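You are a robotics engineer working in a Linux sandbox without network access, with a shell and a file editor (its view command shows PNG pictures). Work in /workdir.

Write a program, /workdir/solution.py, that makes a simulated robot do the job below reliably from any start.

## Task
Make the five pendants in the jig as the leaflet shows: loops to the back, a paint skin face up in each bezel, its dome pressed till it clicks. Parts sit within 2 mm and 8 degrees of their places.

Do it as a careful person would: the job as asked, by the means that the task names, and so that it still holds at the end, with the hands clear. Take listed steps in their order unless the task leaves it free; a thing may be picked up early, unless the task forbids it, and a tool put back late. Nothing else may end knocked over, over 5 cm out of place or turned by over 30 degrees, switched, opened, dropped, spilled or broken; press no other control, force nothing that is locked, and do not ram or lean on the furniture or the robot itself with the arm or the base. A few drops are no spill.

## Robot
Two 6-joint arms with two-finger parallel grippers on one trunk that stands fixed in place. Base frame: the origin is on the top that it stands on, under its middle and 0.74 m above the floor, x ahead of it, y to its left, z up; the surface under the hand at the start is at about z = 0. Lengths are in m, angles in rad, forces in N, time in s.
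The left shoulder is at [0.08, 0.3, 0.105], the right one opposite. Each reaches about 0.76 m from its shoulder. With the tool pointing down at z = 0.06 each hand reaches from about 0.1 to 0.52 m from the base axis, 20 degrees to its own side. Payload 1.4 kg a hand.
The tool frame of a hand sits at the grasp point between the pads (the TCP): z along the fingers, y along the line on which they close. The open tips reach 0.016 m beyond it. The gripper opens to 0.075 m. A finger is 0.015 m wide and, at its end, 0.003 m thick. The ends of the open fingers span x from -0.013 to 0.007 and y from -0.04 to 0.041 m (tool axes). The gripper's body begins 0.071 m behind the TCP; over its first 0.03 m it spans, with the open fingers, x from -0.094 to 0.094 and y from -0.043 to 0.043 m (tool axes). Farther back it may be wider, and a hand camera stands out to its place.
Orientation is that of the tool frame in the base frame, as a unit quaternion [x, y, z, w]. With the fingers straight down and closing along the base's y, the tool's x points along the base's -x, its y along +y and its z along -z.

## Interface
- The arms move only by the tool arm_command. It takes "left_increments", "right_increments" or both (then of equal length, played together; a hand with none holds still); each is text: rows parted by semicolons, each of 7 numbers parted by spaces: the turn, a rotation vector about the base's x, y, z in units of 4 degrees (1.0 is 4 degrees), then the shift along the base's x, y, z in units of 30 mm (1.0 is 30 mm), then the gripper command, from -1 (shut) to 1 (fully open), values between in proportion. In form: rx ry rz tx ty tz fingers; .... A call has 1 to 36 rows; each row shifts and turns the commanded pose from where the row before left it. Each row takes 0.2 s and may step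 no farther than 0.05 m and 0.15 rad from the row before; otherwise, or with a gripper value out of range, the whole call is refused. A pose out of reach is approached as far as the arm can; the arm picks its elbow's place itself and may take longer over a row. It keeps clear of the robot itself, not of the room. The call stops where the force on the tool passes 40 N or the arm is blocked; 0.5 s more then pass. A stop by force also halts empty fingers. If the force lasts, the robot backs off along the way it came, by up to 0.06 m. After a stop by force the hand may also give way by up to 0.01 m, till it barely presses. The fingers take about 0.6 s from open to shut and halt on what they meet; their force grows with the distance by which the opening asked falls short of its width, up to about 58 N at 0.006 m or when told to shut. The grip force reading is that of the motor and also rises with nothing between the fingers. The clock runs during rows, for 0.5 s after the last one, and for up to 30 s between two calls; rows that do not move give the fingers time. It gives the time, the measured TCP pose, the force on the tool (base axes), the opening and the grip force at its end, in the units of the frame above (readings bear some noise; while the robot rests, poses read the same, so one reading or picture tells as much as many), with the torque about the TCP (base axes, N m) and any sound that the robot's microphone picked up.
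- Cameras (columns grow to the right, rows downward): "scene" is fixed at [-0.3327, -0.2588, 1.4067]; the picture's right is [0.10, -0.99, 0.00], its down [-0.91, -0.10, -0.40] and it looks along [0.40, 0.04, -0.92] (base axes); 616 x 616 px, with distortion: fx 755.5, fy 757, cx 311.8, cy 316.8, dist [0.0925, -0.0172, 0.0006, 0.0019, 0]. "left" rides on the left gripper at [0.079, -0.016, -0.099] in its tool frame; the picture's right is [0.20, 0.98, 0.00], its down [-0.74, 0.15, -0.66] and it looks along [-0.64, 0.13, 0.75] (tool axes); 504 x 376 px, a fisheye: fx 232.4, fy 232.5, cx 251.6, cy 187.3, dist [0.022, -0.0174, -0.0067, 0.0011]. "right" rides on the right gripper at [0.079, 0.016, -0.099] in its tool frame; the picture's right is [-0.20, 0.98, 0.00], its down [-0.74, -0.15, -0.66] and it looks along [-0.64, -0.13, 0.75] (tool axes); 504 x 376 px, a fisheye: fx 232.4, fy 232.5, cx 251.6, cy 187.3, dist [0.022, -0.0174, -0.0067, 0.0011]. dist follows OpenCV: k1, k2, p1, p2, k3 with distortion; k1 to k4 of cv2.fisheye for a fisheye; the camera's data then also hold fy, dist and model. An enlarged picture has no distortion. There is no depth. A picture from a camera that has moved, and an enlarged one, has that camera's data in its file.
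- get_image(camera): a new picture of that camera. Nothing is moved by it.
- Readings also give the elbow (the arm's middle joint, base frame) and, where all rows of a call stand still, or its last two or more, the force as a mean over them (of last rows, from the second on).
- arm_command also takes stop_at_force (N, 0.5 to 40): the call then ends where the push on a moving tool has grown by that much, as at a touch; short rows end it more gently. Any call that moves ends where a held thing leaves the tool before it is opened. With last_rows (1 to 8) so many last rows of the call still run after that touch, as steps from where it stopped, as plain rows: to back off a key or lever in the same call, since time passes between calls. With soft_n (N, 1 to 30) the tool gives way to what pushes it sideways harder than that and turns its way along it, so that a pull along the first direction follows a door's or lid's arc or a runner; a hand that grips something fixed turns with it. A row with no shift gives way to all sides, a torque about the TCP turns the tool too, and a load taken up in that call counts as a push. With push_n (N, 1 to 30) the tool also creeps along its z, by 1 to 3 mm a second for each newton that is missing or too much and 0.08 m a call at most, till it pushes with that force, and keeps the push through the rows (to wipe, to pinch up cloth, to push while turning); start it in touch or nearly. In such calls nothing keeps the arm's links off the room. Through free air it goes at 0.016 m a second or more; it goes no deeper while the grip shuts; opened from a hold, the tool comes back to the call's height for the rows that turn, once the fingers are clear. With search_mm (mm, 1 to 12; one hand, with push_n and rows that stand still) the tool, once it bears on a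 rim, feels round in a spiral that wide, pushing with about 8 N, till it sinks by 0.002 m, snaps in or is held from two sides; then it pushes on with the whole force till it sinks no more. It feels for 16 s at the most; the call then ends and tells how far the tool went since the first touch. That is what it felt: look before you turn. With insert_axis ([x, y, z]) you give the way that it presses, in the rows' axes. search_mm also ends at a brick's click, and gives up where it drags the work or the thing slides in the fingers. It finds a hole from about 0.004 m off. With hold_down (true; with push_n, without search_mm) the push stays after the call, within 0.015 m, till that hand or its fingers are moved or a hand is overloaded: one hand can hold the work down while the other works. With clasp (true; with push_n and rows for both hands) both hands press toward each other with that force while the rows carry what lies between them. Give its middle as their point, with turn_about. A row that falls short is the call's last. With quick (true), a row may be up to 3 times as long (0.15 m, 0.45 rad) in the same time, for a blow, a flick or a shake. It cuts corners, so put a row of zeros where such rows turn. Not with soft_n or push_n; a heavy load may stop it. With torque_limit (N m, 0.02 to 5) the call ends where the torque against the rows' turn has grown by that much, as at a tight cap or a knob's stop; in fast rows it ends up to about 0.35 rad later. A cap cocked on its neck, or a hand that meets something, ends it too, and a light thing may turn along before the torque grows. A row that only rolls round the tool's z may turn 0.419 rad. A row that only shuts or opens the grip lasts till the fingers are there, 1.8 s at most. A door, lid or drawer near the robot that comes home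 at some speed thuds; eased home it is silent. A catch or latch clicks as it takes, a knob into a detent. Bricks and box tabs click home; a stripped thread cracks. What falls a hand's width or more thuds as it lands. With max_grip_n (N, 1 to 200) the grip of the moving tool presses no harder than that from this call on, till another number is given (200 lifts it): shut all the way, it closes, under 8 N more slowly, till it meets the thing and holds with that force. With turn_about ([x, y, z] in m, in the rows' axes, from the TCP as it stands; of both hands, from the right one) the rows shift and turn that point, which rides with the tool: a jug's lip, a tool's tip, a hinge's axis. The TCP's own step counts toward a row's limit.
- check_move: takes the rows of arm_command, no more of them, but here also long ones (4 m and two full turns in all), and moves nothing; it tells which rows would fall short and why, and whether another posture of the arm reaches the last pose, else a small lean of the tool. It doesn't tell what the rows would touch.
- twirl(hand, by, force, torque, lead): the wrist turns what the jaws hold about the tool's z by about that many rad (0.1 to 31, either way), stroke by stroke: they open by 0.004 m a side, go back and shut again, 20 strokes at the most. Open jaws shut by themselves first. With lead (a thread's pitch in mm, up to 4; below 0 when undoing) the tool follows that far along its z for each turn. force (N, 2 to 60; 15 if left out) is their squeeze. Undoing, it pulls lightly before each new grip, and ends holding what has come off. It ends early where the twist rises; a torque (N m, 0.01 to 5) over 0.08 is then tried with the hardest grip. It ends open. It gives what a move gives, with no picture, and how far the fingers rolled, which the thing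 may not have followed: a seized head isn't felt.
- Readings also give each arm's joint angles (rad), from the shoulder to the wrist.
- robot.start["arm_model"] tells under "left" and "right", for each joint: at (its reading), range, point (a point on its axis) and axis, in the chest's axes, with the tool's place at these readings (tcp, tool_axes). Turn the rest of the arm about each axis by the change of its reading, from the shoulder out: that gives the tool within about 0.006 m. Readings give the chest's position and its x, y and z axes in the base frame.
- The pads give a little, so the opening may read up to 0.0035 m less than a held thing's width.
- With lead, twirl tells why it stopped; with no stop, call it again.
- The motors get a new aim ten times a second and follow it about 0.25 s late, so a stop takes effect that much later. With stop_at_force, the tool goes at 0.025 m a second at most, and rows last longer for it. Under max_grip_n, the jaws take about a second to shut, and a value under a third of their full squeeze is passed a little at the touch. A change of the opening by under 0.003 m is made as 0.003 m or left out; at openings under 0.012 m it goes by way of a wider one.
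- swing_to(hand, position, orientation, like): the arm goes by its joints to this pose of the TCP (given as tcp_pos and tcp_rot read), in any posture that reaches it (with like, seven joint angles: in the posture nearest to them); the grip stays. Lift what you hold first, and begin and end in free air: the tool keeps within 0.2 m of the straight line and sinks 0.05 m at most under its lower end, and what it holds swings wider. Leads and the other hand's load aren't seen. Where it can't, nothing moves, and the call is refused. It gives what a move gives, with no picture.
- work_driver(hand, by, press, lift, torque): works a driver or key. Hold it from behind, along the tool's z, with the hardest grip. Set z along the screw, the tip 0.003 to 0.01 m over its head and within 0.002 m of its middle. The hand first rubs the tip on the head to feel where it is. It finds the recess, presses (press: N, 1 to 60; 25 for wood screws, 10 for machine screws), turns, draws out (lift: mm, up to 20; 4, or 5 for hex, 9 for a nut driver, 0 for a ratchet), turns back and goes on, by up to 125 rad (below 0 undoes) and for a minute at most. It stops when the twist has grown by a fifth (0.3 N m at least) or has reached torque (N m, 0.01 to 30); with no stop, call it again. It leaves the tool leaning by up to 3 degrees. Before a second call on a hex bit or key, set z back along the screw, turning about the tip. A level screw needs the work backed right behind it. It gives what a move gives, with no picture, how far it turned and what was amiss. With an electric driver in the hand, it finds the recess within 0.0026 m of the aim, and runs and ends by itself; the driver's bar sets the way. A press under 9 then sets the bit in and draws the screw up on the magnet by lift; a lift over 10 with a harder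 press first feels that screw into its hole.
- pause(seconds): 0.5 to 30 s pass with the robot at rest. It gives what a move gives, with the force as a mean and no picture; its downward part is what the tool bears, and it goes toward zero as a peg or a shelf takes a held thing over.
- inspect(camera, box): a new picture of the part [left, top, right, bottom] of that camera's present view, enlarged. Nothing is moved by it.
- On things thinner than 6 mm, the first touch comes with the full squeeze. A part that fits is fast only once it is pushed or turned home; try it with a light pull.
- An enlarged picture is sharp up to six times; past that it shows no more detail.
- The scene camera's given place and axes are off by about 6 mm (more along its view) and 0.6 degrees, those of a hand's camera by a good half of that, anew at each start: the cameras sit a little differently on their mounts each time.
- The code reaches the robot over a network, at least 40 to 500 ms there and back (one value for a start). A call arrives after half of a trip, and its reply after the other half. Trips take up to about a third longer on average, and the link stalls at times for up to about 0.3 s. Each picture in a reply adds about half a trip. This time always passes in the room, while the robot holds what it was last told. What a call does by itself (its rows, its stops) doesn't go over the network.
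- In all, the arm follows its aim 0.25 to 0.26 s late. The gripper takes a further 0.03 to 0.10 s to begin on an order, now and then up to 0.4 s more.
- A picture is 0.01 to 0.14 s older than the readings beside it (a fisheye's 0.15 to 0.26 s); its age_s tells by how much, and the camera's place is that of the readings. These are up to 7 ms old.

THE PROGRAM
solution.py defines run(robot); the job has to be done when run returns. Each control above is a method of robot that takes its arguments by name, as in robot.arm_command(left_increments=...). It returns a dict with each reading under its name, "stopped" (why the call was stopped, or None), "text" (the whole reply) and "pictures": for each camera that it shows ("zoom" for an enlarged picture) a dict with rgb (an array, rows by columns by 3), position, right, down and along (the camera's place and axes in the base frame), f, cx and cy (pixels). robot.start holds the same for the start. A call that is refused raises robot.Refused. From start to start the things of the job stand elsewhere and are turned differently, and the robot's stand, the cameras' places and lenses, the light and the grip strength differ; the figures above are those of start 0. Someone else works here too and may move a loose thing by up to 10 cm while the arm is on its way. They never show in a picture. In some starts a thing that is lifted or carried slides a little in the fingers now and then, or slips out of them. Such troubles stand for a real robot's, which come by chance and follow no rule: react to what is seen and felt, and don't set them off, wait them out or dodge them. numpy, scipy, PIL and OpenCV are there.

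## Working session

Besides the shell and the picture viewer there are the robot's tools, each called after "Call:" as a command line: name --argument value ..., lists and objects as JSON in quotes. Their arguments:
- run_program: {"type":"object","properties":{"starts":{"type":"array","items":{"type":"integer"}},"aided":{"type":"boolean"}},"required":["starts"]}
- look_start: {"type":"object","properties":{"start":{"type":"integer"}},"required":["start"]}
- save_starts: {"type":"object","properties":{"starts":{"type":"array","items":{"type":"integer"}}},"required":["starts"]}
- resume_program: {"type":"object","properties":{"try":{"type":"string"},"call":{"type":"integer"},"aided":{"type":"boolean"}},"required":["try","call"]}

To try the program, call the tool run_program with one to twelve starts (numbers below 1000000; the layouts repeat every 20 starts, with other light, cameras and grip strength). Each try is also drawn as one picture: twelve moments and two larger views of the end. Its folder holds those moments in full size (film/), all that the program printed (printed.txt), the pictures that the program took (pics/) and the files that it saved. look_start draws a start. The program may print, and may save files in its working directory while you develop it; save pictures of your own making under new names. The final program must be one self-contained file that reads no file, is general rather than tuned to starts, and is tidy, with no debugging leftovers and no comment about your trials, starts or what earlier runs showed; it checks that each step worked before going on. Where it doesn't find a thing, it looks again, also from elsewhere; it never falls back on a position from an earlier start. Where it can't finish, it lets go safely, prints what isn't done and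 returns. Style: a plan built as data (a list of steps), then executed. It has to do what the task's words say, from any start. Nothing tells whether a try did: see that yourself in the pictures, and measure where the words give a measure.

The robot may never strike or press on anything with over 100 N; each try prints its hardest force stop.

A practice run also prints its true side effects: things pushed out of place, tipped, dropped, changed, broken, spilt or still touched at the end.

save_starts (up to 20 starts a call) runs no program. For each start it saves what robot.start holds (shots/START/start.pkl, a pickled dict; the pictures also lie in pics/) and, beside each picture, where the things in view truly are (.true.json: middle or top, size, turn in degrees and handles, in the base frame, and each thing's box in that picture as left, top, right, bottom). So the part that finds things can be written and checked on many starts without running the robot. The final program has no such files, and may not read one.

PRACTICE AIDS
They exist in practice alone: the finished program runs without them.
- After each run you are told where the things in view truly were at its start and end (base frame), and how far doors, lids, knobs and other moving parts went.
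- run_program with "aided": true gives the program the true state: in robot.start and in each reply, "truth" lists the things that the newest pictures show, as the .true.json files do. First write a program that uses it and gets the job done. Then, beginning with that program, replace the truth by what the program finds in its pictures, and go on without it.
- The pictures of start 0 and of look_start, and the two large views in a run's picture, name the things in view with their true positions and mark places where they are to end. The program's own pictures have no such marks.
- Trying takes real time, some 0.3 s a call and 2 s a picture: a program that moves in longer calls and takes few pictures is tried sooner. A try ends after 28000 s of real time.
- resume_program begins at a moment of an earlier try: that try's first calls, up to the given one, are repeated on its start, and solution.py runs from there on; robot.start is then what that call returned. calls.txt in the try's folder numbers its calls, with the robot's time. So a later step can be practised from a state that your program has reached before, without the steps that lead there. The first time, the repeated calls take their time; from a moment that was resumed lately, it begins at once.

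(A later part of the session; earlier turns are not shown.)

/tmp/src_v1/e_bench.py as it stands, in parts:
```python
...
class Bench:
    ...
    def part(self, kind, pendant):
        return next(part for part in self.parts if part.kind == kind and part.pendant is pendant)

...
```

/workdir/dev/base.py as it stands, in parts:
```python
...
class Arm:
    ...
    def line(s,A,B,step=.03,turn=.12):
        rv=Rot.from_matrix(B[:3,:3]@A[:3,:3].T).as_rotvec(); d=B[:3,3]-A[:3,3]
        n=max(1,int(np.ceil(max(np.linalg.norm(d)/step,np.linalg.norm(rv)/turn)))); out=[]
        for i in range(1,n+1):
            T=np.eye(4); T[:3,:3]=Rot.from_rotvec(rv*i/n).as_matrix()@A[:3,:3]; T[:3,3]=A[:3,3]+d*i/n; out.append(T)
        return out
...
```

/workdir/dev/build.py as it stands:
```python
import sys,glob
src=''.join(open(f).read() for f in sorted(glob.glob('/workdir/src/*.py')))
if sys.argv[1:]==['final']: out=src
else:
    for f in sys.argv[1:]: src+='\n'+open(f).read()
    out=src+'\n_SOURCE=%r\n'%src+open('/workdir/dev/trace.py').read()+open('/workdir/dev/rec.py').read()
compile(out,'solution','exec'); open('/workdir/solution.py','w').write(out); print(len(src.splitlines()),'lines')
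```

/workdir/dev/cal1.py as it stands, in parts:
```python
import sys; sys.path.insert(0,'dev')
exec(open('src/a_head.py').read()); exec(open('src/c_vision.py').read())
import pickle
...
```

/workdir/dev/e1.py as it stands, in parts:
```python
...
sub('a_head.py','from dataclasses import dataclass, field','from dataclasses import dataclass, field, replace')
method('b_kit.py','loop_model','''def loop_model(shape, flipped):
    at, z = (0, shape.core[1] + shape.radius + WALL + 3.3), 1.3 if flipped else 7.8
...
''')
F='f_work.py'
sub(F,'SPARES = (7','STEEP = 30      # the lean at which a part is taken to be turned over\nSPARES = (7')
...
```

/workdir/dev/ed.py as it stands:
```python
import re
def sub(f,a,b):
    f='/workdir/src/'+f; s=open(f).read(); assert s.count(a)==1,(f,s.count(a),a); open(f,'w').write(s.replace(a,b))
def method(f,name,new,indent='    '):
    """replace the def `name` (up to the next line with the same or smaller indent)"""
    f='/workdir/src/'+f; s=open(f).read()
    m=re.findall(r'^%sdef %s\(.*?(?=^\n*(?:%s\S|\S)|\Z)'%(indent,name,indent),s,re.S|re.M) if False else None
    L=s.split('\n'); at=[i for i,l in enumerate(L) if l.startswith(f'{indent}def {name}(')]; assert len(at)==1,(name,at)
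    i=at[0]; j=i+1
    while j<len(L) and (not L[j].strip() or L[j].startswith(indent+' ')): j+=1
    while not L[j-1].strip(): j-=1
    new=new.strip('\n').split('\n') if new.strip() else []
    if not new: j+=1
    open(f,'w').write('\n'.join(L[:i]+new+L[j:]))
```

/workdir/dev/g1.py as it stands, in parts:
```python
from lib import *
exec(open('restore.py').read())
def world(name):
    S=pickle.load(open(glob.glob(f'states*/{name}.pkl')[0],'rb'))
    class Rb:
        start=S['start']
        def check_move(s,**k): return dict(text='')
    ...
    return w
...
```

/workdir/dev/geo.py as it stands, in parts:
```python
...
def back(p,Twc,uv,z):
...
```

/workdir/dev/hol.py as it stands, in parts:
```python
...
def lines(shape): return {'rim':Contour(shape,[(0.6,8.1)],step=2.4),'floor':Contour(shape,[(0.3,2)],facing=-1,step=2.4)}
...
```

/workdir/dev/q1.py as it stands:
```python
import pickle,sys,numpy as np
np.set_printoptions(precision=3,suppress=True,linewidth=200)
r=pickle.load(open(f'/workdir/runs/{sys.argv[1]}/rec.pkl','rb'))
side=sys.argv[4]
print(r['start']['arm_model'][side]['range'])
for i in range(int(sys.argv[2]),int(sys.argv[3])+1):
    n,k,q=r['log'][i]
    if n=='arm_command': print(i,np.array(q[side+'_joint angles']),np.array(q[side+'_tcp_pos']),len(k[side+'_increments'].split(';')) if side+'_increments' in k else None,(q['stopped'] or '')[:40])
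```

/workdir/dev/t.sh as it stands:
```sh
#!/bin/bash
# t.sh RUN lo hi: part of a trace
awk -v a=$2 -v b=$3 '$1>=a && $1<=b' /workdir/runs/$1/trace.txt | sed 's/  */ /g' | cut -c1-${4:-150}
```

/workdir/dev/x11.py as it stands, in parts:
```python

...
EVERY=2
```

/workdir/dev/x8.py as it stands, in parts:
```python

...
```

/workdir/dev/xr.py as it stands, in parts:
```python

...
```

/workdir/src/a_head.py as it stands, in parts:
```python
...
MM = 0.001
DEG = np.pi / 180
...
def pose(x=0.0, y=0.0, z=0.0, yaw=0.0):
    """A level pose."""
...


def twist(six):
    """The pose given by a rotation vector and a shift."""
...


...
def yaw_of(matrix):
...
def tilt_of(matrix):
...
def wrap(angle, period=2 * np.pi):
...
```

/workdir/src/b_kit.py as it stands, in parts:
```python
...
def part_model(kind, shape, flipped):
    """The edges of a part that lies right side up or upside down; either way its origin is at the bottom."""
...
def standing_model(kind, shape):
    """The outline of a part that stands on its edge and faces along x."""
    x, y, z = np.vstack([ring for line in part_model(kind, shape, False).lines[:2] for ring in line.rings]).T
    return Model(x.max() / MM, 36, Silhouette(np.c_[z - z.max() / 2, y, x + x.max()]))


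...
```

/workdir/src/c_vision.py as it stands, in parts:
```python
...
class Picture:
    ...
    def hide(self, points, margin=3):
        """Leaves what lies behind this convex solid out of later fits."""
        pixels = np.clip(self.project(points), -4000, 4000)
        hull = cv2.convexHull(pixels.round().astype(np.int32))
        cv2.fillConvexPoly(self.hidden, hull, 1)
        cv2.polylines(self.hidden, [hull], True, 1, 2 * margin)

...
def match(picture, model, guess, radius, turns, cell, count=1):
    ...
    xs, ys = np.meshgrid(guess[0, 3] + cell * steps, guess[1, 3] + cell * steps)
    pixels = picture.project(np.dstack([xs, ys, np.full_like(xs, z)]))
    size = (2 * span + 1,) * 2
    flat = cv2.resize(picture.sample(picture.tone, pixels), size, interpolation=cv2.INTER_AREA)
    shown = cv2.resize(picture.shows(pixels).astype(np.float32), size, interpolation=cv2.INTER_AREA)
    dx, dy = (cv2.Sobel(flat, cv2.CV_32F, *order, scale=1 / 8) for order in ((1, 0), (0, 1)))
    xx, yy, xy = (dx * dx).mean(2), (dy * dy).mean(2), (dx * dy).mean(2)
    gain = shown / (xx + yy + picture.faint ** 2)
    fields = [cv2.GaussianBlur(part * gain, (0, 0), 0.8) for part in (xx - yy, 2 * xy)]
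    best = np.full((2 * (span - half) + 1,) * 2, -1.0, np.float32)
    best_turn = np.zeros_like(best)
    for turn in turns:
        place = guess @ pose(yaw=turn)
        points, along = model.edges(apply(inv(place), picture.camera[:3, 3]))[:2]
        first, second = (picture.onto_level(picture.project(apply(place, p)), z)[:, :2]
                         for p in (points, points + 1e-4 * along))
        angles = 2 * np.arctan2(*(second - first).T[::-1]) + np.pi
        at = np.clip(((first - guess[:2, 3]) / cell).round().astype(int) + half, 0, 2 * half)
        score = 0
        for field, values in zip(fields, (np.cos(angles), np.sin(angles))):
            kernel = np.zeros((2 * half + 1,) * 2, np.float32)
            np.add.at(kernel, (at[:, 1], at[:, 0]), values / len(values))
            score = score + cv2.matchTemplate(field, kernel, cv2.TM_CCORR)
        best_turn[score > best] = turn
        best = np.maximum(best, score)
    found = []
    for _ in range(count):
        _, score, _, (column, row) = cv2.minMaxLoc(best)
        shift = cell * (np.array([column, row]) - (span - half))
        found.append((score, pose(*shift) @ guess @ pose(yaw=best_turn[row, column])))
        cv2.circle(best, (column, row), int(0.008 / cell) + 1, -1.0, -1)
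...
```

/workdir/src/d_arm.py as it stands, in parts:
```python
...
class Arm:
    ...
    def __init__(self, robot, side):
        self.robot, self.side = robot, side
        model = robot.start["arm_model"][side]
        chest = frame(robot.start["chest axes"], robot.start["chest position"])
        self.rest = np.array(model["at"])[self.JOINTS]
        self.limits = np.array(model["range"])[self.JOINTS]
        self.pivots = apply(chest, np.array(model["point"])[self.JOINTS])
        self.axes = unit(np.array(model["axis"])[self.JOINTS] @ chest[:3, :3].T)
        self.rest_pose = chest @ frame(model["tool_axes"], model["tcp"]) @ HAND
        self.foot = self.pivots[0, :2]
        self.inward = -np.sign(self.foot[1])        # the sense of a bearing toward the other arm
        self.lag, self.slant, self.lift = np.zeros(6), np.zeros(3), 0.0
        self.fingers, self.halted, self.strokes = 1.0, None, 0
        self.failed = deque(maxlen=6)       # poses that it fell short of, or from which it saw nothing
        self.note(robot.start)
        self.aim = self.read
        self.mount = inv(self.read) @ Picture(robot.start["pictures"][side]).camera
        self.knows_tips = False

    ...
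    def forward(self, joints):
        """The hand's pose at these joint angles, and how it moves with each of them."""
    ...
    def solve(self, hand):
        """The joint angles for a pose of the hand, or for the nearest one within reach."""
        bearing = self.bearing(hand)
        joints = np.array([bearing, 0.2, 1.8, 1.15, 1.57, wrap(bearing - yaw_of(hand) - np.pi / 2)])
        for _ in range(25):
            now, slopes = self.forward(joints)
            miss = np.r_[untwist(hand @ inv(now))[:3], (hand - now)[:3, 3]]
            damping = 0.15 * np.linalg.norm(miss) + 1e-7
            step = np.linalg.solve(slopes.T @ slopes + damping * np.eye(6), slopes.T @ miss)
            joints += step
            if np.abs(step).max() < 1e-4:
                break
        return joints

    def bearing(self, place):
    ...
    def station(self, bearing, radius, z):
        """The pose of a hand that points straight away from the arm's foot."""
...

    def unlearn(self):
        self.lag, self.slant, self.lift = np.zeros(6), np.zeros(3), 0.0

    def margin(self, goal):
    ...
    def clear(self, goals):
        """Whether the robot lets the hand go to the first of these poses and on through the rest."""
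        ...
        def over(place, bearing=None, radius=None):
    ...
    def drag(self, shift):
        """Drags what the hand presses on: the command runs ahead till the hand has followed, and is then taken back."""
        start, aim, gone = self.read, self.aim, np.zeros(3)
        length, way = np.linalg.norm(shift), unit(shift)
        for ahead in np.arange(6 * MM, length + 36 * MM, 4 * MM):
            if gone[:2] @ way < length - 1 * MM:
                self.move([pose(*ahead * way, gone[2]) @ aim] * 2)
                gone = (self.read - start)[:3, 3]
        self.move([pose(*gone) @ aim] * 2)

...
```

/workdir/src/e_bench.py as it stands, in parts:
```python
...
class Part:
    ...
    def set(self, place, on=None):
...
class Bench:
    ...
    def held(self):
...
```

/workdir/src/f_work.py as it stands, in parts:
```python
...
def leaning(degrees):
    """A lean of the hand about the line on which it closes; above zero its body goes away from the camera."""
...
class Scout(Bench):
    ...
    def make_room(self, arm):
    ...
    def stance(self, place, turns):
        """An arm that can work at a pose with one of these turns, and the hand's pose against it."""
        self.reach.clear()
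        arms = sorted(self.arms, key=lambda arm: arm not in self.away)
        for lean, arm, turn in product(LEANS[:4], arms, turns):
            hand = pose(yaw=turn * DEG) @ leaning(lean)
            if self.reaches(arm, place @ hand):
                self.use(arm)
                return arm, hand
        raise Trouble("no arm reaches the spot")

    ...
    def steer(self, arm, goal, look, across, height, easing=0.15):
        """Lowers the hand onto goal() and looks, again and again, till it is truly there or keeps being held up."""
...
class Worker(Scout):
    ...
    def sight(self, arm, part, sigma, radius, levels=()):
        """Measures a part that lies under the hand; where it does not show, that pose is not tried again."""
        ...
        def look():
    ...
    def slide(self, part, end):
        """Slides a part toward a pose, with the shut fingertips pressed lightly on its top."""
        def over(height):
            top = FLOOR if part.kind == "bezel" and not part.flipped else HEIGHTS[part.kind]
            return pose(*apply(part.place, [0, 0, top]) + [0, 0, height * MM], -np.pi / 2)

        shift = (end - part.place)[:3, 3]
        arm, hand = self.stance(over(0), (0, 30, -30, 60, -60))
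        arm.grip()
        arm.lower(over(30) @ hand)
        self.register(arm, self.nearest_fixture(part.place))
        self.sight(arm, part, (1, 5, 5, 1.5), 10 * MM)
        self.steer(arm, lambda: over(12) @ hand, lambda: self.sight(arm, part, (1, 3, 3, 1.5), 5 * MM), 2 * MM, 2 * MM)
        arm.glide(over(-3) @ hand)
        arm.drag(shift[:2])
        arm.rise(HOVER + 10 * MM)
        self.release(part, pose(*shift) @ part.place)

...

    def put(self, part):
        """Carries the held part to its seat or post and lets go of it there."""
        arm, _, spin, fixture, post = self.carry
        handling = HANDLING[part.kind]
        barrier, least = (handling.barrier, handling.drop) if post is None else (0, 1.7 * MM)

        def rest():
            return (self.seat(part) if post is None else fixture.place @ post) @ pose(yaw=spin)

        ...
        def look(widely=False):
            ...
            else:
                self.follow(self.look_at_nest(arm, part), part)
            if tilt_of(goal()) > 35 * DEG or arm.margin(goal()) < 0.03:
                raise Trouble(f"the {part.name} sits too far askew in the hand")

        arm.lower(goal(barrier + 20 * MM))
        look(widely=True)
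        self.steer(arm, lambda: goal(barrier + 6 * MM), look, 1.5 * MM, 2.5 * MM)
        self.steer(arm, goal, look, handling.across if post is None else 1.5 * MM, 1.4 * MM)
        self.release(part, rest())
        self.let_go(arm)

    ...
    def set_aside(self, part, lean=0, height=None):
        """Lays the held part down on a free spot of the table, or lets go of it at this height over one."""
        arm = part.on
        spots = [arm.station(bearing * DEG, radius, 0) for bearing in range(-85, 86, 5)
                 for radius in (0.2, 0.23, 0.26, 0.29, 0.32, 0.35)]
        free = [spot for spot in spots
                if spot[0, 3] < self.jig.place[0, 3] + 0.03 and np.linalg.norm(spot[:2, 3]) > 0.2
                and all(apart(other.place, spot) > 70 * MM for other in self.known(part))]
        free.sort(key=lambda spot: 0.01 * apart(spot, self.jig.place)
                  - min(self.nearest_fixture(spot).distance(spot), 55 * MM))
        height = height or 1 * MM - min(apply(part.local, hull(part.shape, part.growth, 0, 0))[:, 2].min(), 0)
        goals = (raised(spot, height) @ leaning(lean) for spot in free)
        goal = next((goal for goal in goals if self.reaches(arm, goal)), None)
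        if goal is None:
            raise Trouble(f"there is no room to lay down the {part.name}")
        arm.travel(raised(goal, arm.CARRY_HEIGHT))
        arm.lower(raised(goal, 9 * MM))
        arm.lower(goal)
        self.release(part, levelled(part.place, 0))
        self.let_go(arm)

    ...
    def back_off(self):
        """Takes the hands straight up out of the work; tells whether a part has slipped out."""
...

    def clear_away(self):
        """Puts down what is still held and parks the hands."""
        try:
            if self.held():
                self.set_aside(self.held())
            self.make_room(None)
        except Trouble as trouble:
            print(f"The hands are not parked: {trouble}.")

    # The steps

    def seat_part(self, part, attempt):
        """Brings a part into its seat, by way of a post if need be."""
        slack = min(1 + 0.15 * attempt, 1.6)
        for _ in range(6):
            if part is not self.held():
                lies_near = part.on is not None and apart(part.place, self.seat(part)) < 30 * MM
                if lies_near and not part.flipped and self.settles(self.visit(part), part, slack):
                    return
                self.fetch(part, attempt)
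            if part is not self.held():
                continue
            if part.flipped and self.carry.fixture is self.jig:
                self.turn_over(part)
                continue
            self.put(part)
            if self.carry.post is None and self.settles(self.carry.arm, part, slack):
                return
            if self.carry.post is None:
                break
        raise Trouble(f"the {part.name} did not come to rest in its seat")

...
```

```bash
cd /workdir/dev && cat > e.py <<'E'
from ed import *
sub('d_arm.py','''        bearing = self.bearing(hand)
        joints = np.array([bearing, 0.2, 1.8, 1.15, 1.57, wrap(bearing - yaw_of(hand) - np.pi / 2)])
''','''        bearing = self.bearing(hand)
        turn, roll = self.axes[0, 2] * np.array([bearing, wrap(bearing - yaw_of(hand) - np.pi / 2)])
        joints = np.array([turn, 0.2, 1.8, 1.15, 1.57, roll])
''')
E
cat > q5.py <<'E'
from g1 import *
import time
w=world('052_start82_323')
rng=np.random.default_rng(0)
for arm in w.arms:
    bad=0;n=0;worst=[];t=time.time();far=0
    for k in range(6000):
        b=rng.uniform(-1.6,1.6); r=rng.uniform(0.1,0.5); z=rng.uniform(0,0.15)
        h=arm.station(b,r,z)@pose(yaw=rng.uniform(-2.3,2.3))@leaning(rng.choice([0,0,0,-6,8,-12,16,-18,24,30,-30]))@twist([*rng.normal(0,.04,2),0,0,0,0])
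        j=arm.solve(h); ok=np.allclose(arm.forward(j)[0],h,atol=1e-3)
        seed=arm.axes[0,2]*np.array([b,wrap(b-yaw_of(h)-np.pi/2)])
        odd=abs(j[0]-seed[0])>1.2 or abs(j[5]-seed[1])>1.3 or j[2]<0
        n+=1; far+=not ok
        if odd or (not ok and r<0.38): bad+=1; worst.append((round(b,2),round(r,2),round(z,2),ok,j.round(2),round(tilt_of(h)/DEG)))
    print(arm.side,n,'unreached',far,'odd',bad,round((time.time()-t)/n*1e3,2),'ms')
    for x in worst[:8]: print('  ',x)
E
export OMP_NUM_THREADS=1; python3 q5.py; python3 e.py;  python3 q5.py
```

```text
left 6000 unreached 742 odd 2858 2.5 ms
   (0.44, 0.21, 0.01, True, array([-0.28, -0.31,  2.5 ,  0.91,  1.53,  4.22]), 3)
   (0.73, 0.32, 0.14, True, array([ 2.05, -1.48,  1.31,  3.2 ,  1.98, -2.05]), 24)
   (-1.49, 0.39, 0.03, True, array([-1.76, -1.65,  1.21,  3.53,  1.55, -1.58]), 3)
   (-1.51, 0.15, 0.1, True, array([-1.63, -1.47,  2.15,  2.66,  1.41, -2.48]), 14)
   (1.59, 0.49, 0.1, False, array([4.55, 1.25, 0.24, 2.09, 1.29, 0.5 ]), 30)
   (-1.43, 0.26, 0.03, True, array([-1.42, -1.88,  2.07,  2.98,  1.41,  1.54]), 9)
   (1.5, 0.11, 0.13, True, array([ 0.39, -1.57,  2.24,  2.12,  1.96, -2.27]), 30)
   (1.25, 0.43, 0.07, True, array([ 1.77, -1.51,  1.11,  3.71,  2.09,  1.85]), 31)
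right 6000 unreached 614 odd 29 1.53 ms
   (1.5, 0.34, 0.14, False, array([1.37, 1.13, 0.24, 2.33, 1.39, 0.29]), 33)
   (-1.59, 0.12, 0.1, True, array([-2.79, -0.65,  2.46,  1.54,  1.16,  1.04]), 26)
   (0.16, 0.37, 0.09, False, array([0.08, 1.19, 0.24, 2.14, 1.46, 0.28]), 26)
   (0.82, 0.35, 0.14, False, array([ 0.91,  1.1 ,  0.24,  2.26,  1.68, -0.24]), 27)
   (-1.45, 0.37, 0.08, False, array([-1.36,  1.24,  0.24,  2.16,  1.71, -0.23]), 29)
   (1.53, 0.35, 0.14, False, array([ 1.54,  1.08,  0.24,  2.24,  1.58, -0.03]), 24)
   (-0.2, 0.36, 0.1, False, array([-0.09,  1.18,  0.24,  2.18,  1.74, -0.25]), 28)
   (-1.19, 0.34, 0.13, False, array([-1.3 ,  1.19,  0.24,  2.32,  1.41,  0.15]), 36)
left 6000 unreached 587 odd 30 1.52 ms
   (1.5, 0.11, 0.13, True, array([-2.76, -0.53,  2.33,  1.69,  1.18,  0.88]), 30)
   (1.2, 0.35, 0.14, False, array([-1.1 ,  1.13,  0.24,  2.3 ,  1.69, -0.27]), 31)
   (-0.22, 0.37, 0.11, False, array([ 0.26,  1.09,  0.24,  2.08,  1.62, -0.19]), 16)
   (-0.2, 0.37, 0.15, False, array([0.21, 0.98, 0.24, 2.06, 1.64, 0.21]), 9)
   (-0.07, 0.36, 0.06, False, array([ 0.04,  1.27,  0.24,  2.11,  1.52, -0.02]), 27)
   (-1.3, 0.35, 0.07, False, array([ 1.42,  1.27,  0.24,  2.21,  1.73, -0.29]), 34)
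   (-0.83, 0.35, 0.12, False, array([0.78, 1.13, 0.24, 2.22, 1.5 , 0.13]), 26)
   (0.44, 0.35, 0.15, False, array([-0.37,  1.11,  0.24,  2.29,  1.66, -0.17]), 30)
right 6000 unreached 614 odd 29 1.5 ms
   (1.5, 0.34, 0.14, False, array([1.37, 1.13, 0.24, 2.33, 1.39, 0.29]), 33)
   (-1.59, 0.12, 0.1, True, array([-2.79, -0.65,  2.46,  1.54,  1.16,  1.04]), 26)
   (0.16, 0.37, 0.09, False, array([0.08, 1.19, 0.24, 2.14, 1.46, 0.28]), 26)
   (0.82, 0.35, 0.14, False, array([ 0.91,  1.1 ,  0.24,  2.26,  1.68, -0.24]), 27)
   (-1.45, 0.37, 0.08, False, array([-1.36,  1.24,  0.24,  2.16,  1.71, -0.23]), 29)
   (1.53, 0.35, 0.14, False, array([ 1.54,  1.08,  0.24,  2.24,  1.58, -0.03]), 24)
   (-0.2, 0.36, 0.1, False, array([-0.09,  1.18,  0.24,  2.18,  1.74, -0.25]), 28)
   (-1.19, 0.34, 0.13, False, array([-1.3 ,  1.19,  0.24,  2.32,  1.41,  0.15]), 36)
```

```bash
cd /workdir/dev && grep -n 'PRINT' ../runs/052_start97/trace.txt | cut -c1-150; grep -E 'choose|==|PRINT' ../runs/052_start97/trace.txt | sed 's/  */ /g' | awk '$1>380' | cut -c1-130 | head -70
```

```text
55:90 PRINT To seat the silver round bezel: the right hand cannot make out the board.
582:580 PRINT To seat the clear square dome: the right hand does not settle where it should.
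610:596 PRINT To seat the clear square dome: the right hand does not settle where it should.
634:610 PRINT To seat the clear square dome: the right hand does not settle where it should.
384 == pick blue round skin 
393 == put blue round skin
410 choose blue round skin right turn 60 lean -12 spare 7.0 tips 0.6 cost 1.5 spin 300 seat
410 == approach blue round skin 
415 == pick blue round skin 
424 == put blue round skin
434 == is_seated right blue round skin 
451 choose clear square dome right turn 0 lean 24 spare 7.0 tips 4.0 cost 2.4 spin 180 POST
451 == approach clear square dome 
520 choose clear square dome right turn 315 lean 16 spare 7.0 tips 4.0 cost 4.0 spin 0 POST
520 == approach clear square dome 
525 == pick clear square dome 
532 == put clear square dome
548 choose clear square dome right turn 90 lean -12 spare 7.0 tips 4.0 cost 1.2 spin 270 seat
548 == approach clear square dome 
553 == pick clear square dome 
566 == put clear square dome
580 PRINT To seat the clear square dome: the right hand does not settle where it should.
581 == put clear square dome
596 PRINT To seat the clear square dome: the right hand does not settle where it should.
597 == put clear square dome
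610 PRINT To seat the clear square dome: the right hand does not settle where it should.
611 == set_aside clear square dome
616 == visit silver square bezel
619 == is_seated right silver square bezel 
663 choose clear round dome right turn 300 lean 16 spare 7.0 tips 4.0 cost 1.6 spin 60 seat
663 == approach clear round dome 
668 == pick clear round dome 
675 == put clear round dome
689 == is_seated right clear round dome 
698 choose clear oval dome right turn 0 lean 0 spare 7.0 tips 4.0 cost 0.0 spin 0 seat
698 == approach clear oval dome 
703 == pick clear oval dome 
710 == put clear oval dome
722 == is_seated right clear oval dome 
731 choose clear square dome right turn 0 lean 0 spare 7.0 tips 4.0 cost 0.0 spin 0 seat
731 == approach clear square dome 
736 == pick clear square dome 
747 == put clear square dome
757 == is_seated right clear square dome 
766 choose clear round dome right turn 0 lean 0 spare 7.0 tips 4.0 cost 0.0 spin 0 seat
766 == approach clear round dome 
771 == pick clear round dome 
778 == put clear round dome
788 == is_seated right clear round dome 
796 choose clear square dome right turn 180 lean 0 spare 7.0 tips 4.0 cost 0.0 spin 180 seat
796 == approach clear square dome 
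800 == pick clear square dome 
809 == put clear square dome
821 == is_seated right clear square dome 
829 == visit gold round bezel
832 == is_seated right gold round bezel 
833 == visit silver round bezel
836 == is_seated right silver round bezel 
837 == visit silver square bezel
840 == is_seated right silver square bezel 
841 == visit gold square bezel
844 == is_seated right gold square bezel 
845 == visit copper oval bezel
848 == is_seated right copper oval bezel 
```

```bash
cd /workdir/dev && ./t.sh 052_start97 551 598 130
```

```text
551 fit BOARD 0.99/154 x2 [ 1.3 0.9 -0.6 | 6.36 2.43 8.55] register
552 locate sq-dome True 0.99/100 x1 [ 0.3 -1.8 -0.7 | 0.04 0.43 -0.23] sight tilt 2 z 14.8
553 == pick clear square dome 
554 lower r [265.1 70.2 31.4] [ -0.0 0.1 -0.1 | -0.43 0.92 1.74] lag [-2 10 -8 5 11 -7]
555 locate sq-dome True 0.99/100 x1 [ 0.1 -0.1 -0.0 | -0.27 -0.02 -0.34] sight tilt 2 z 14.4
555 within [ 0.1 0.1 -0.1 | -0.40 0.72 2.13] True
556 lower r [265.1 70.5 18.4] [ 0.6 -0.2 0.1 | 0.79 1.83 3.01] lag [-1 14 -8 6 12 -6]
557 locate sq-dome True 0.99/100 x1 [ -0.2 -0.3 0.3 | -0.09 -0.09 -0.36] sight tilt 2 z 14.1
557 within [ 0.9 -0.5 -0.1 | 0.86 1.77 3.40] False
558 lower r [265. 70.6 18.1] [ 0.0 -0.2 0.1 | 1.26 1.08 1.20] lag [-1 12 -2 3 10 -5]
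559 locate sq-dome True 1.00/100 x1 [ -0.0 -0.2 0.1 | -0.07 0.01 0.05] sight tilt 2 z 14.1
559 within [ 0.2 -0.2 0.1 | 1.25 0.98 1.17] False
560 lower r [265. 70.7 18.1] [ -0.1 -0.1 -0.3 | -0.69 0.37 1.16] lag [-2 12 0 0 9 -8]
561 locate sq-dome True 1.00/100 x1 [ 0.0 -0.1 0.0 | 0.11 0.10 0.16] sight tilt 3 z 14.3
561 within [ -0.0 -0.0 -0.3 | -0.78 0.44 0.99] False
562 lower r [265.1 70.6 18.3] [ 0.1 -0.2 0.0 | 0.97 -1.00 -0.04] lag [-1 15 -5 5 9 -7]
563 locate sq-dome True 1.00/100 x1 [ 0.2 -0.1 -0.4 | 0.03 0.02 -0.02] sight tilt 3 z 14.3
563 within [ 0.3 0.1 0.4 | 0.97 -0.97 -0.03] True
564 play {'max_grip_n': 15} w 32.8 F [-0.2, -0.9, 0.8] z 14.2 
566 locate sq-dome True 1.00/60 x1 [ 0.1 0.5 0.6 | -0.36 -0.01 -0.00] pick tilt 3 z 39.0
566 == put clear square dome
568 lower r [297.2 -59. 44.9] [ -0.2 -0.3 0.1 | -0.61 0.15 -1.21] lag [-2 5 4 -1 7 -7]
570 fit JIG_AND_PLATE 0.89/669 x1 [ 0.0 0.2 0.5 | -0.23 0.17 -5.33] register
571 lower r [297.1 -58.7 30.9] [ 0.0 -0.0 -0.0 | 0.29 -0.50 -0.37] lag [-2 5 2 0 7 -8]
572 fit JIG 0.93/115 [ 0.2 -0.3 -0.1 | -0.00 -0.11 -0.16] view_nest
572 fit sq-bezel 0.75/203 [ -0.1 0.0 0.1 | -0.07 -0.46 -0.05] look_at_nest
572 within [ -0.2 0.3 -0.0 | 0.38 0.07 -0.27] True
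573 lower r [296.6 -58.6 27.4] [ 0.2 0.2 0.1 | 0.11 0.21 2.38] lag [-3 9 2 -2 6 -7]
574 fit JIG 0.94/113 [ 0.1 -0.0 0.1 | 0.22 -0.23 -0.05] view_nest
574 fit sq-bezel 0.70/198 [ -0.1 0.0 0.0 | 0.20 -0.40 -0.03] look_at_nest
574 within [ 0.1 0.2 -0.0 | -0.25 0.92 2.26] False
575 lower r [295.8 -58.9 27.4] [ 0.0 0.1 0.1 | -0.32 0.84 2.03] lag [-3 10 6 -5 7 -6]
576 fit JIG 0.94/112 [ 0.0 0.0 -0.0 | 0.21 0.19 -0.01] view_nest
576 fit sq-bezel 0.72/197 [ -0.1 0.0 -0.6 | -0.59 0.04 -0.03] look_at_nest
576 within [ 0.0 0.2 0.7 | 0.07 0.61 2.06] False
577 lower r [296.1 -58.5 27.4] [ 0.0 0.1 0.0 | 0.37 0.79 1.91] lag [-2 12 7 -8 7 -5]
578 fit JIG 0.93/113 [ -0.0 -0.1 -0.1 | 0.03 0.08 -0.00] view_nest
578 fit sq-bezel 0.72/196 [ -0.1 0.0 -0.4 | 0.41 -0.06 -0.03] look_at_nest
578 within [ 0.0 0.3 0.5 | -0.09 0.74 1.96] False
579 lower r [296.1 -59. 27.4] [ 0.1 0.2 -0.2 | -0.49 0.72 1.84] lag [-2 14 9 -9 8 -6]
580 fit JIG 0.94/112 [ 0.1 0.0 -0.1 | -0.01 0.06 -0.13] view_nest
580 fit sq-bezel 0.71/197 [ -0.1 -0.0 0.7 | -0.34 -0.18 -0.02] look_at_nest
580 within [ 0.0 0.0 -0.9 | -0.19 0.84 1.90] False
580 PRINT To seat the clear square dome: the right hand does not settle where it should.
581 == put clear square dome
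582 lower r [296. -58.7 44.9] [ 0.2 1.0 -0.3 | -2.92 0.21 2.74] lag [-1 5 -2 5 4 -2]
584 fit JIG_AND_PLATE 0.88/660 x1 [ -0.2 0.1 -0.1 | -0.42 0.25 -0.30] register
585 lower r [296.4 -58.4 30.9] [ 0.1 0.2 -0.5 | -1.70 0.02 1.50] lag [-2 6 0 3 5 -7]
586 fit JIG 0.93/110 [ 0.2 -0.1 0.0 | 0.10 -0.11 0.32] view_nest
586 fit sq-bezel 0.62/208 [ -0.1 0.0 -0.8 | 0.36 0.36 -0.03] look_at_nest
586 within [ -0.1 0.5 0.3 | -2.08 -0.25 1.24] False
587 lower r [296.6 -58.8 30.9] [ 0.1 0.1 0.1 | -1.19 0.01 1.11] lag [-4 7 1 3 4 -8]
588 fit JIG 0.93/113 [ 0.0 0.0 0.0 | -0.09 -0.02 0.12] view_nest
588 fit sq-bezel 0.69/202 [ -0.1 0.0 0.1 | 0.04 -0.08 -0.03] look_at_nest
588 within [ 0.1 0.0 0.0 | -1.15 0.09 0.94] True
589 lower r [296.5 -58.7 27.4] [ -0.1 0.4 -0.0 | -0.25 0.24 1.82] lag [-3 9 1 2 7 -6]
590 fit JIG 0.93/115 [ -0.1 0.1 -0.0 | -0.05 -0.09 -0.25] view_nest
590 fit sq-bezel 0.73/197 [ -0.1 0.0 0.6 | -0.27 -0.36 -0.03] look_at_nest
590 within [ -0.0 0.2 -0.6 | 0.04 0.72 1.98] False
591 lower r [296. -58.4 27.4] [ -0.1 0.0 0.1 | 0.39 1.18 1.83] lag [-1 9 5 -2 8 -4]
592 fit JIG 0.94/111 [ -0.0 -0.1 0.0 | 0.07 -0.05 0.02] view_nest
592 fit sq-bezel 0.74/198 [ -0.1 0.0 -0.8 | 0.37 0.24 -0.02] look_at_nest
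592 within [ -0.1 0.2 0.8 | -0.00 1.01 1.89] False
593 lower r [296.2 -58.8 27.4] [ 0.2 0.2 -0.0 | -0.38 0.47 1.91] lag [-1 12 6 -3 8 -4]
594 fit JIG 0.94/112 [ -0.0 0.0 -0.0 | 0.04 0.14 -0.06] view_nest
594 fit sq-bezel 0.75/198 [ -0.1 0.0 1.0 | -0.49 -0.21 -0.02] look_at_nest
594 within [ 0.2 -0.0 -1.0 | 0.03 0.55 1.95] False
595 lower r [296.2 -58.4 27.4] [ 0.1 -0.1 0.1 | 0.07 0.52 1.94] lag [-2 13 8 -6 6 -4]
596 fit JIG 0.94/109 [ 0.2 -0.0 0.0 | -0.05 -0.11 -0.04] view_nest
596 fit sq-bezel 0.74/197 [ -0.1 0.0 0.3 | -0.05 0.08 -0.02] look_at_nest
596 within [ -0.0 -0.1 -0.3 | 0.18 0.61 1.89] False
596 PRINT To seat the clear square dome: the right hand does not settle where it should.
597 == put clear square dome
598 lower r [296.1 -58.3 44.9] [ 0.1 0.7 -0.2 | -3.31 -0.87 2.71] lag [-3 3 1 1 3 -4]
```

```bash
cd /workdir/dev && OMP_NUM_THREADS=1 python3 v.py 052_start97 563,566,580,619 2 0.8 raw; ./t.sh 052_start97 564 566 200; python3 q1.py 052_start97 568 582 right
```

```text
564 play {'max_grip_n': 15} w 32.8 F [-0.2, -0.9, 0.8] z 14.2 
566 locate sq-dome True 1.00/60 x1 [ 0.1 0.5 0.6 | -0.36 -0.01 -0.00] pick tilt 3 z 39.0
566 == put clear square dome
[[-2.58309, 3.01942], [-1.53589, 2.05949], [0.0, 0.0], [0.03491, 3.05433], [-1.53589, 1.53589], [0.03491, 3.10669], [-2.05949, 2.05949]]
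568 [0.787 0.332 0.    1.669 1.084 1.744 0.845] [ 0.297 -0.057  0.063] 18 
571 [0.785 0.332 0.    1.742 0.997 1.738 0.834] [ 0.296 -0.058  0.044] 18 
573 [0.791 0.33  0.    1.747 0.99  1.745 0.84 ] [ 0.295 -0.058  0.043] 18 
575 [0.791 0.335 0.    1.744 0.993 1.745 0.838] [ 0.295 -0.058  0.043] 18 
577 [0.789 0.333 0.    1.745 0.991 1.745 0.848] [ 0.295 -0.058  0.043] 18 
579 [0.791 0.333 0.    1.745 0.993 1.747 0.859] [ 0.295 -0.058  0.043] 18 
581 [0.789 0.332 0.    1.691 1.082 1.749 0.859] [ 0.292 -0.061  0.057] 3 
582 [0.792 0.309 0.    1.705 1.044 1.74  0.85 ] [ 0.294 -0.055  0.061] 18 
```

View /workdir/dev/a.png

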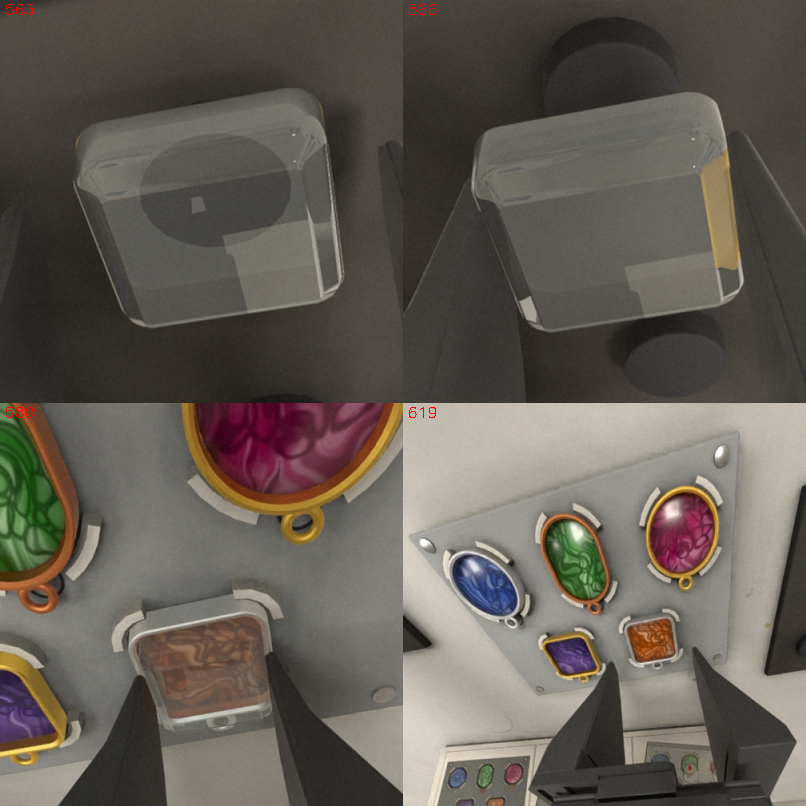

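```bash
cd /workdir/dev && grep -c '== tuck' ../runs/0[2-5]*/trace.txt | grep -v ':0'; cat > lint.py <<'E'
import ast,re,sys,glob,builtins
src=''.join(open(f).read() for f in sorted(glob.glob('/workdir/src/*.py')))
t=ast.parse(src)
loads={}
for n in ast.walk(t):
    if isinstance(n,ast.Name) and isinstance(n.ctx,ast.Load): loads[n.id]=loads.get(n.id,0)+1
    if isinstance(n,ast.Attribute) and isinstance(n.ctx,ast.Load): loads[n.attr]=loads.get(n.attr,0)+1
top=set()
def names(n): return [x.id for x in ast.walk(n) if isinstance(x,ast.Name) and isinstance(x.ctx,ast.Store)]
for n in t.body:
    if isinstance(n,(ast.FunctionDef,ast.ClassDef)): top.add(n.name)
    if isinstance(n,ast.Assign): top|=set(names(n))
    if isinstance(n,(ast.Import,ast.ImportFrom)): top|={a.asname or a.name for a in n.names}
print('unused top',[x for x in top if x not in loads and x!='run'])
for c in t.body:
    if isinstance(c,ast.ClassDef):
        for n in c.body:
            for x in ([n.name] if isinstance(n,ast.FunctionDef) else names(n)):
                if x not in loads and not x.startswith('__'): print('unused member',c.name,x)
for n in ast.walk(t):
    if isinstance(n,ast.Attribute) and isinstance(n.ctx,ast.Store) and n.attr not in loads: print('unread attr',n.attr)
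    if isinstance(n,ast.FunctionDef):
        st=set(names(n))|{a.arg for a in n.args.args}; ld={x.id for x in ast.walk(n) if isinstance(x,ast.Name) and isinstance(x.ctx,ast.Load)}
        u=[x for x in st-ld if x not in('_','self')]
        if u: print('unused local',n.name,u)
        s=st&(top|set(dir(builtins)))-{'_'}
        if s: print('shadow',n.name,s)
allst={x.id for x in ast.walk(t) if isinstance(x,ast.Name) and isinstance(x.ctx,ast.Store)}|{a.arg for a in ast.walk(t) if isinstance(a,ast.arg)}|{n.name for n in ast.walk(t) if isinstance(n,(ast.FunctionDef,ast.ExceptHandler))}
print('undefined',{x.id for x in ast.walk(t) if isinstance(x,ast.Name)}-allst-top-set(dir(builtins)))
for i,l in enumerate(src.splitlines(),1):
    if len(l)>118: print(i,len(l),l.strip()[:80])
print('triple blanks',len(re.findall(r'\n\n\n\n',src)))
E
python3 lint.py
```

```text
../runs/036_start58/trace.txt:4
../runs/040_start40/trace.txt:7
../runs/040_start58/trace.txt:6
../runs/045_start72/trace.txt:2
../runs/045_start74/trace.txt:2
../runs/045_start76/trace.txt:2
../runs/051_start74/trace.txt:2
unused top []
shadow pose {'y', 'x'}
shadow standing_model {'ring', 'y', 'x'}
shadow hand_solids {'y', 'x'}
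shadow match {'field'}
shadow tip_corners {'y', 'x'}
unused local edges ['eye']
shadow hide {'hull'}
shadow find_tips {'y', 'x'}
shadow posts {'y', 'x'}
shadow notice_stray {'y', 'x'}
shadow find_standing {'y', 'x'}
shadow survey {'y'}
shadow search {'y', 'x'}
shadow grip_on {'y', 'x'}
shadow at {'y', 'x'}
shadow notice {'y', 'x'}
undefined set()
753 120 """Drags what the hand presses on: the command runs ahead till the hand has foll
1749 119 self.steer(arm, lambda: over(12) @ hand, lambda: self.sight(arm, part, (1, 3, 3,
triple blanks 2
```

```bash
cd /workdir/dev && for r in 036_start58 040_start40 040_start58 045_start72 045_start74 045_start76 051_start74; do echo "--- $r"; grep -E '== tuck|is_seated|PRINT|== press|heard' ../runs/$r/trace.txt | sed 's/  */ /g' | cut -c1-110 | grep -B1 -A2 '== tuck' | head -14; done; grep -n "is_seated" trace.py
```

```text
--- 036_start58
1149 locate ro-dome False 0.00/0 x28 [ 0.0 0.0 -0.0 | 0.00 0.00 0.00] is_seated tilt 0 z 20.9
1149 == tuck clear round dome 
1164 == is_seated right clear round dome 
1165 locate ro-dome False 0.00/0 x28 [ 0.0 0.0 -0.0 | 0.00 0.00 0.00] is_seated tilt 0 z 20.9
1165 == tuck clear round dome 
1177 == is_seated right clear round dome 
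1187 PRINT To press the clear round dome: the clear round dome did not click.
--
1192 locate ro-dome False 0.00/0 x28 [ 0.0 0.0 -0.0 | 0.00 0.00 0.00] is_seated tilt 0 z 20.9
1192 == tuck clear round dome 
1206 == is_seated right clear round dome 
1207 == tuck clear round dome 
1232 PRINT To press the clear round dome: the clear round dome did not click.
1236 == is_seated right gold round bezel 
--- 040_start40
991 == is_seated right clear oval dome 
992 == tuck clear oval dome 
1021 PRINT To press the clear oval dome: the clear oval dome did not click.
1025 == is_seated right copper oval bezel 
--
1191 play {'stop_at_force': 28} w 0.0 F [0.0, -0.9, 0.5] z 34.3 stopped in row 11 (right hand): the force on t
1192 == tuck clear oval dome 
1214 PRINT To press the clear oval dome: the clear oval dome did not click.
1301 == is_seated right clear oval dome 
1302 == tuck clear oval dome 
1339 PRINT To press the clear oval dome: the clear oval dome did not click.
1433 == is_seated right clear oval dome 
1434 == tuck clear oval dome 
1453 PRINT To press the clear oval dome: the clear oval dome did not click.
--- 040_start58
872 locate sq-dome False 0.00/0 x28 [ 0.0 0.0 -0.0 | 0.00 0.00 0.00] is_seated tilt 0 z 20.9
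872 == tuck clear square dome 
883 == is_seated right clear square dome 
884 locate sq-dome False 0.00/0 x28 [ 0.0 0.0 -0.0 | 0.00 0.00 0.00] is_seated tilt 0 z 20.9
884 == tuck clear square dome 
900 == is_seated right clear square dome 
901 locate sq-dome False 0.00/0 x28 [ 0.0 0.0 -0.0 | 0.00 0.00 0.00] is_seated tilt 0 z 21.0
--
906 locate sq-dome False 0.00/0 x28 [ 0.0 0.0 -0.0 | 0.00 -0.00 0.00] is_seated tilt 0 z 20.9
906 == tuck clear square dome 
919 == is_seated right clear square dome 
920 locate sq-dome False 0.00/0 x28 [ 0.0 0.0 -0.0 | 0.00 0.00 0.00] is_seated tilt 0 z 20.9
920 == tuck clear square dome 
936 == is_seated right clear square dome 
--- 045_start72
830 locate ro-dome False 0.00/0 x28 [ 0.0 0.0 -0.0 | 0.00 0.00 0.00] is_seated tilt 0 z 20.9
830 == tuck clear round dome 
842 == is_seated right clear round dome 
843 locate ro-dome False 0.00/0 x28 [ 0.0 0.0 -0.0 | 0.00 0.00 0.00] is_seated tilt 0 z 20.9
843 == tuck clear round dome 
854 == is_seated right clear round dome 
855 locate ro-dome False 0.00/0 x28 [ 0.0 0.0 -0.0 | 0.00 0.00 0.00] is_seated tilt 0 z 21.0
--- 045_start74
563 locate ro-dome False 0.00/0 x28 [ 0.0 0.0 -0.0 | 0.00 0.00 0.00] is_seated tilt 0 z 20.9
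563 == tuck clear round dome 
579 == is_seated right clear round dome 
580 locate ro-dome False 0.00/0 x28 [ 0.0 0.0 -0.0 | 0.00 0.00 0.00] is_seated tilt 0 z 20.9
580 == tuck clear round dome 
593 == is_seated right clear round dome 
594 locate ro-dome False 0.00/0 x28 [ 0.0 0.0 -0.0 | 0.00 0.00 0.00] is_seated tilt 0 z 21.0
--- 045_start76
1698 locate ov-dome False 0.00/0 x28 [ 0.0 0.0 0.0 | -0.00 0.00 0.00] is_seated tilt 0 z 20.9
1698 == tuck clear oval dome 
1722 == is_seated right clear oval dome 
1723 locate ov-dome False 0.00/0 x28 [ 0.0 0.0 0.0 | 0.00 0.00 0.00] is_seated tilt 0 z 20.9
1723 == tuck clear oval dome 
1742 == is_seated right clear oval dome 
1743 locate ov-dome False 0.00/0 x28 [ 0.0 0.0 0.0 | 0.00 0.00 0.00] is_seated tilt 0 z 21.0
--- 051_start74
4 locate ro-dome False 0.00/0 x82 [ 0.0 0.0 -0.0 | 0.00 0.00 0.00] is_seated tilt 0 z 20.9
4 == tuck clear round dome 
14 == is_seated right clear round dome 
15 locate ro-dome False 0.00/0 x82 [ 0.0 0.0 -0.0 | 0.00 -0.00 0.00] is_seated tilt 0 z 20.9
15 == tuck clear round dome 
30 == is_seated right clear round dome 
31 locate ro-dome False 0.00/0 x82 [ 0.0 0.0 -0.0 | 0.00 0.00 0.00] is_seated tilt 0 z 21.0
59:    for n in ('approach','pick','put','is_seated','look_over','look_from_scene','topple','slide','tuck','set_aside','turn_over','visit','press'):
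63:                if n=='is_seated': say('   ->',r,six(inv(s.seat(a[1]))@a[1].place))
```

```bash
cd /workdir/dev && cat > e.py <<'E'
from ed import *
sub('b_kit.py','''np.vstack([ring for line in part_model(kind, shape, False).lines[:2] for ring in line.rings]).T''',
 '''np.vstack([line.rings.reshape(-1, 3) for line in part_model(kind, shape, False).lines[:2]]).T''')
sub('c_vision.py','''        hull = cv2.convexHull(pixels.round().astype(np.int32))
        cv2.fillConvexPoly(self.hidden, hull, 1)
        cv2.polylines(self.hidden, [hull], True, 1, 2 * margin)''','''        outline = cv2.convexHull(pixels.round().astype(np.int32))
        cv2.fillConvexPoly(self.hidden, outline, 1)
        cv2.polylines(self.hidden, [outline], True, 1, 2 * margin)''')
sub('c_vision.py','''    fields = [cv2.GaussianBlur(part * gain''','''    maps = [cv2.GaussianBlur(part * gain''')
sub('c_vision.py','''for field, values in zip(fields,''','''for image, values in zip(maps,''')
sub('c_vision.py','''cv2.matchTemplate(field, kernel''','''cv2.matchTemplate(image, kernel''')
sub('d_arm.py','''        self.lag, self.slant, self.lift = np.zeros(6), np.zeros(3), 0.0
        self.fingers,''','''        self.unlearn()
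        self.fingers,''')
sub('d_arm.py','''    def unlearn(self):
''','''    def unlearn(self):
        """Takes the readings as they are: no lag of the joints, no slant and no error of height."""
''')
sub('d_arm.py','''"""Drags what the hand presses on: the command runs ahead till the hand has followed, and is then taken back."""''',
 '''"""Drags what the hand presses on: the command runs ahead till the hand has followed, then eases off."""''')
sub('f_work.py','''        shift = (end - part.place)[:3, 3]
        arm, hand = self.stance(over(0)''','''        def look(radius=5 * MM):
            self.sight(arm, part, (1, 4, 4, 1.5), radius)

        shift = (end - part.place)[:3, 3]
        arm, hand = self.stance(over(0)''')
sub('f_work.py','''        self.sight(arm, part, (1, 5, 5, 1.5), 10 * MM)
        self.steer(arm, lambda: over(12) @ hand, lambda: self.sight(arm, part, (1, 3, 3, 1.5), 5 * MM), 2 * MM, 2 * MM)
''','''        look(10 * MM)
        self.steer(arm, lambda: over(12) @ hand, look, 2 * MM, 2 * MM)
''')
sub('f_work.py','    def put(self, part):','    def put(self, part, attempt):')
sub('f_work.py','''        self.steer(arm, goal, look, handling.across if post is None else 1.5 * MM, 1.4 * MM)
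''','''        self.steer(arm, goal, look, handling.across if post is None else 1.5 * MM, (2.3 if attempt else 1.4) * MM)
''')
sub('f_work.py','            self.put(part)\n','            self.put(part, attempt)\n')
method('f_work.py','clear_away','''    def clear_away(self):
        """Puts down what is still held and parks the hands."""
        for _ in range(3):
            try:
                if self.held():
                    self.set_aside(self.held())
                return self.make_room(None)
            except (Trouble, self.robot.Refused) as trouble:
                print(f"To clear the hands away: {trouble}.")
                self.back_off()
''')
sub('f_work.py','''        arm = part.on
        spots =''','''        self.reach.clear()
        arm = part.on
        spots =''')
sub('g_plan.py','    except Trouble as trouble:\n        print(f"No pendant','    except (Trouble, robot.Refused) as trouble:\n        print(f"No pendant')
E
python3 e.py; cd ../src; for f in *.py; do echo $f $(head -c 3 $f | xxd -p) $(tail -c 3 $f | xxd -p); done; grep -n "'put'\|\.put\b\|put(" ../dev/x8.py ../dev/x11.py ../dev/x15.py ../dev/xr.py ../dev/trace.py
```

```text
a_head.py
b_kit.py
c_vision.py
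d_arm.py
e_bench.py
f_work.py
g_plan.py
../dev/x8.py:2:_put=Worker.put
../dev/x8.py:3:def _bad_put(s,part):
../dev/x8.py:14:    _put(s,part)
../dev/x8.py:15:Worker.put=_bad_put
../dev/trace.py:59:    for n in ('approach','pick','put','is_seated','look_over','look_from_scene','topple','slide','tuck','set_aside','turn_over','visit','press'):bash: xxd: command not found
bash: xxd: command not found
bash: xxd: command not found
bash: xxd: command not found
bash: xxd: command not found
bash: xxd: command not found
bash: xxd: command not found
bash: xxd: command not found
bash: xxd: command not found
bash: xxd: command not found
bash: xxd: command not found
bash: xxd: command not found
bash: xxd: command not found
bash: xxd: command not found
```

```bash
cd /workdir && python3 - <<'E'
import glob
for i,f in enumerate(sorted(glob.glob('src/*.py'))):
    s=open(f).read().strip('\n')+'\n'
    open(f,'w').write(('\n\n' if i else '')+s)
E
sed -i 's/def _bad_put(s,part):/def _bad_put(s,part,attempt):/; s/    _put(s,part)/    _put(s,part,attempt)/' dev/x8.py; cat dev/x8.py; sed -n 55,70p dev/trace.py; python3 dev/lint.py | grep -v "'x'\|'y'"; python3 dev/build.py final; cp -r src keep/053
```

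```text
_put=Worker.put
def _bad_put(s,part,attempt):
    s.dropped=getattr(s,'dropped',set()); robot=s.robot
    rng=np.random.default_rng(int(abs(robot.start['left_tcp_pos'][0]*1e4+robot.start['right_tcp_pos'][1]*1e7))+s.parts.index(part))
    if part not in s.dropped and rng.random()<DROP:
        s.dropped.add(part); arm=part.on
        goal=(s.seat(part) if s.carry.post is None else s.carry.fixture.place@s.carry.post)@pose(yaw=s.carry.spin)@inv(part.local)
        route=arm.route(arm.corrected(goal,-1)); route=[arm.within_limits(p) for p in route+route[-1:]*2]; k=int(rng.integers(min(3,len(route)-3),len(route)-2)); route=route[:k+3]
        key,text=list(arm.rows(route).items())[0]; rows=text.split('; '); g=2*(arm.opening+4*MM)/FULL_OPENING-1
        rows=[r if i<k else ' '.join(r.split()[:6]+['%.4f'%g]) for i,r in enumerate(rows)]
        reply=robot.arm_command(**{key:'; '.join(rows)}); arm.note(reply); arm.aim=arm.read if reply['stopped'] else route[-1]; arm.grip()
        raise Trouble('DROPPED at %d/%d'%(k,len(route)))
    _put(s,part,attempt)
Worker.put=_bad_put
DROP=0.35
    c0=W.choose
    def choose(s,part):
        c=c0(s,part); say('choose',part.name+'^'*part.flipped,'None' if c is None else '%s turn %.0f lean %d spare %.1f tips %.1f cost %.1f spin %.0f %s'%(c.arm.side,c.grip.turn*57.3,c.grip.lean,c.grip.spare*1000,c.grip.hand[2,3]*1000,c.grip.cost,c.spin*57.3,'seat' if c.post is None else 'POST')); return c
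    W.choose=choose
    for n in ('approach','pick','put','is_seated','look_over','look_from_scene','topple','slide','tuck','set_aside','turn_over','visit','press'):
        def mk(n,f):
            def g(s,*a,**k):
                ctx['w']=s; say('==',n,*[getattr(x,'name',getattr(x,'side','')) if getattr(x,'ndim',0)<2 else (x[:2,3]*1000).round() for x in a]); r=f(s,*a,**k)
                if n=='is_seated': say('   ->',r,six(inv(s.seat(a[1]))@a[1].place))
                return r
            return g
        if hasattr(W,n): setattr(W,n,mk(n,getattr(W,n)))
    return TR,ctx
unused top []
unused local edges ['eye']
undefined set()
triple blanks 0
2082 lines
```

```bash
cd /workdir && python3 dev/build.py
```

```text
2082 lines
```

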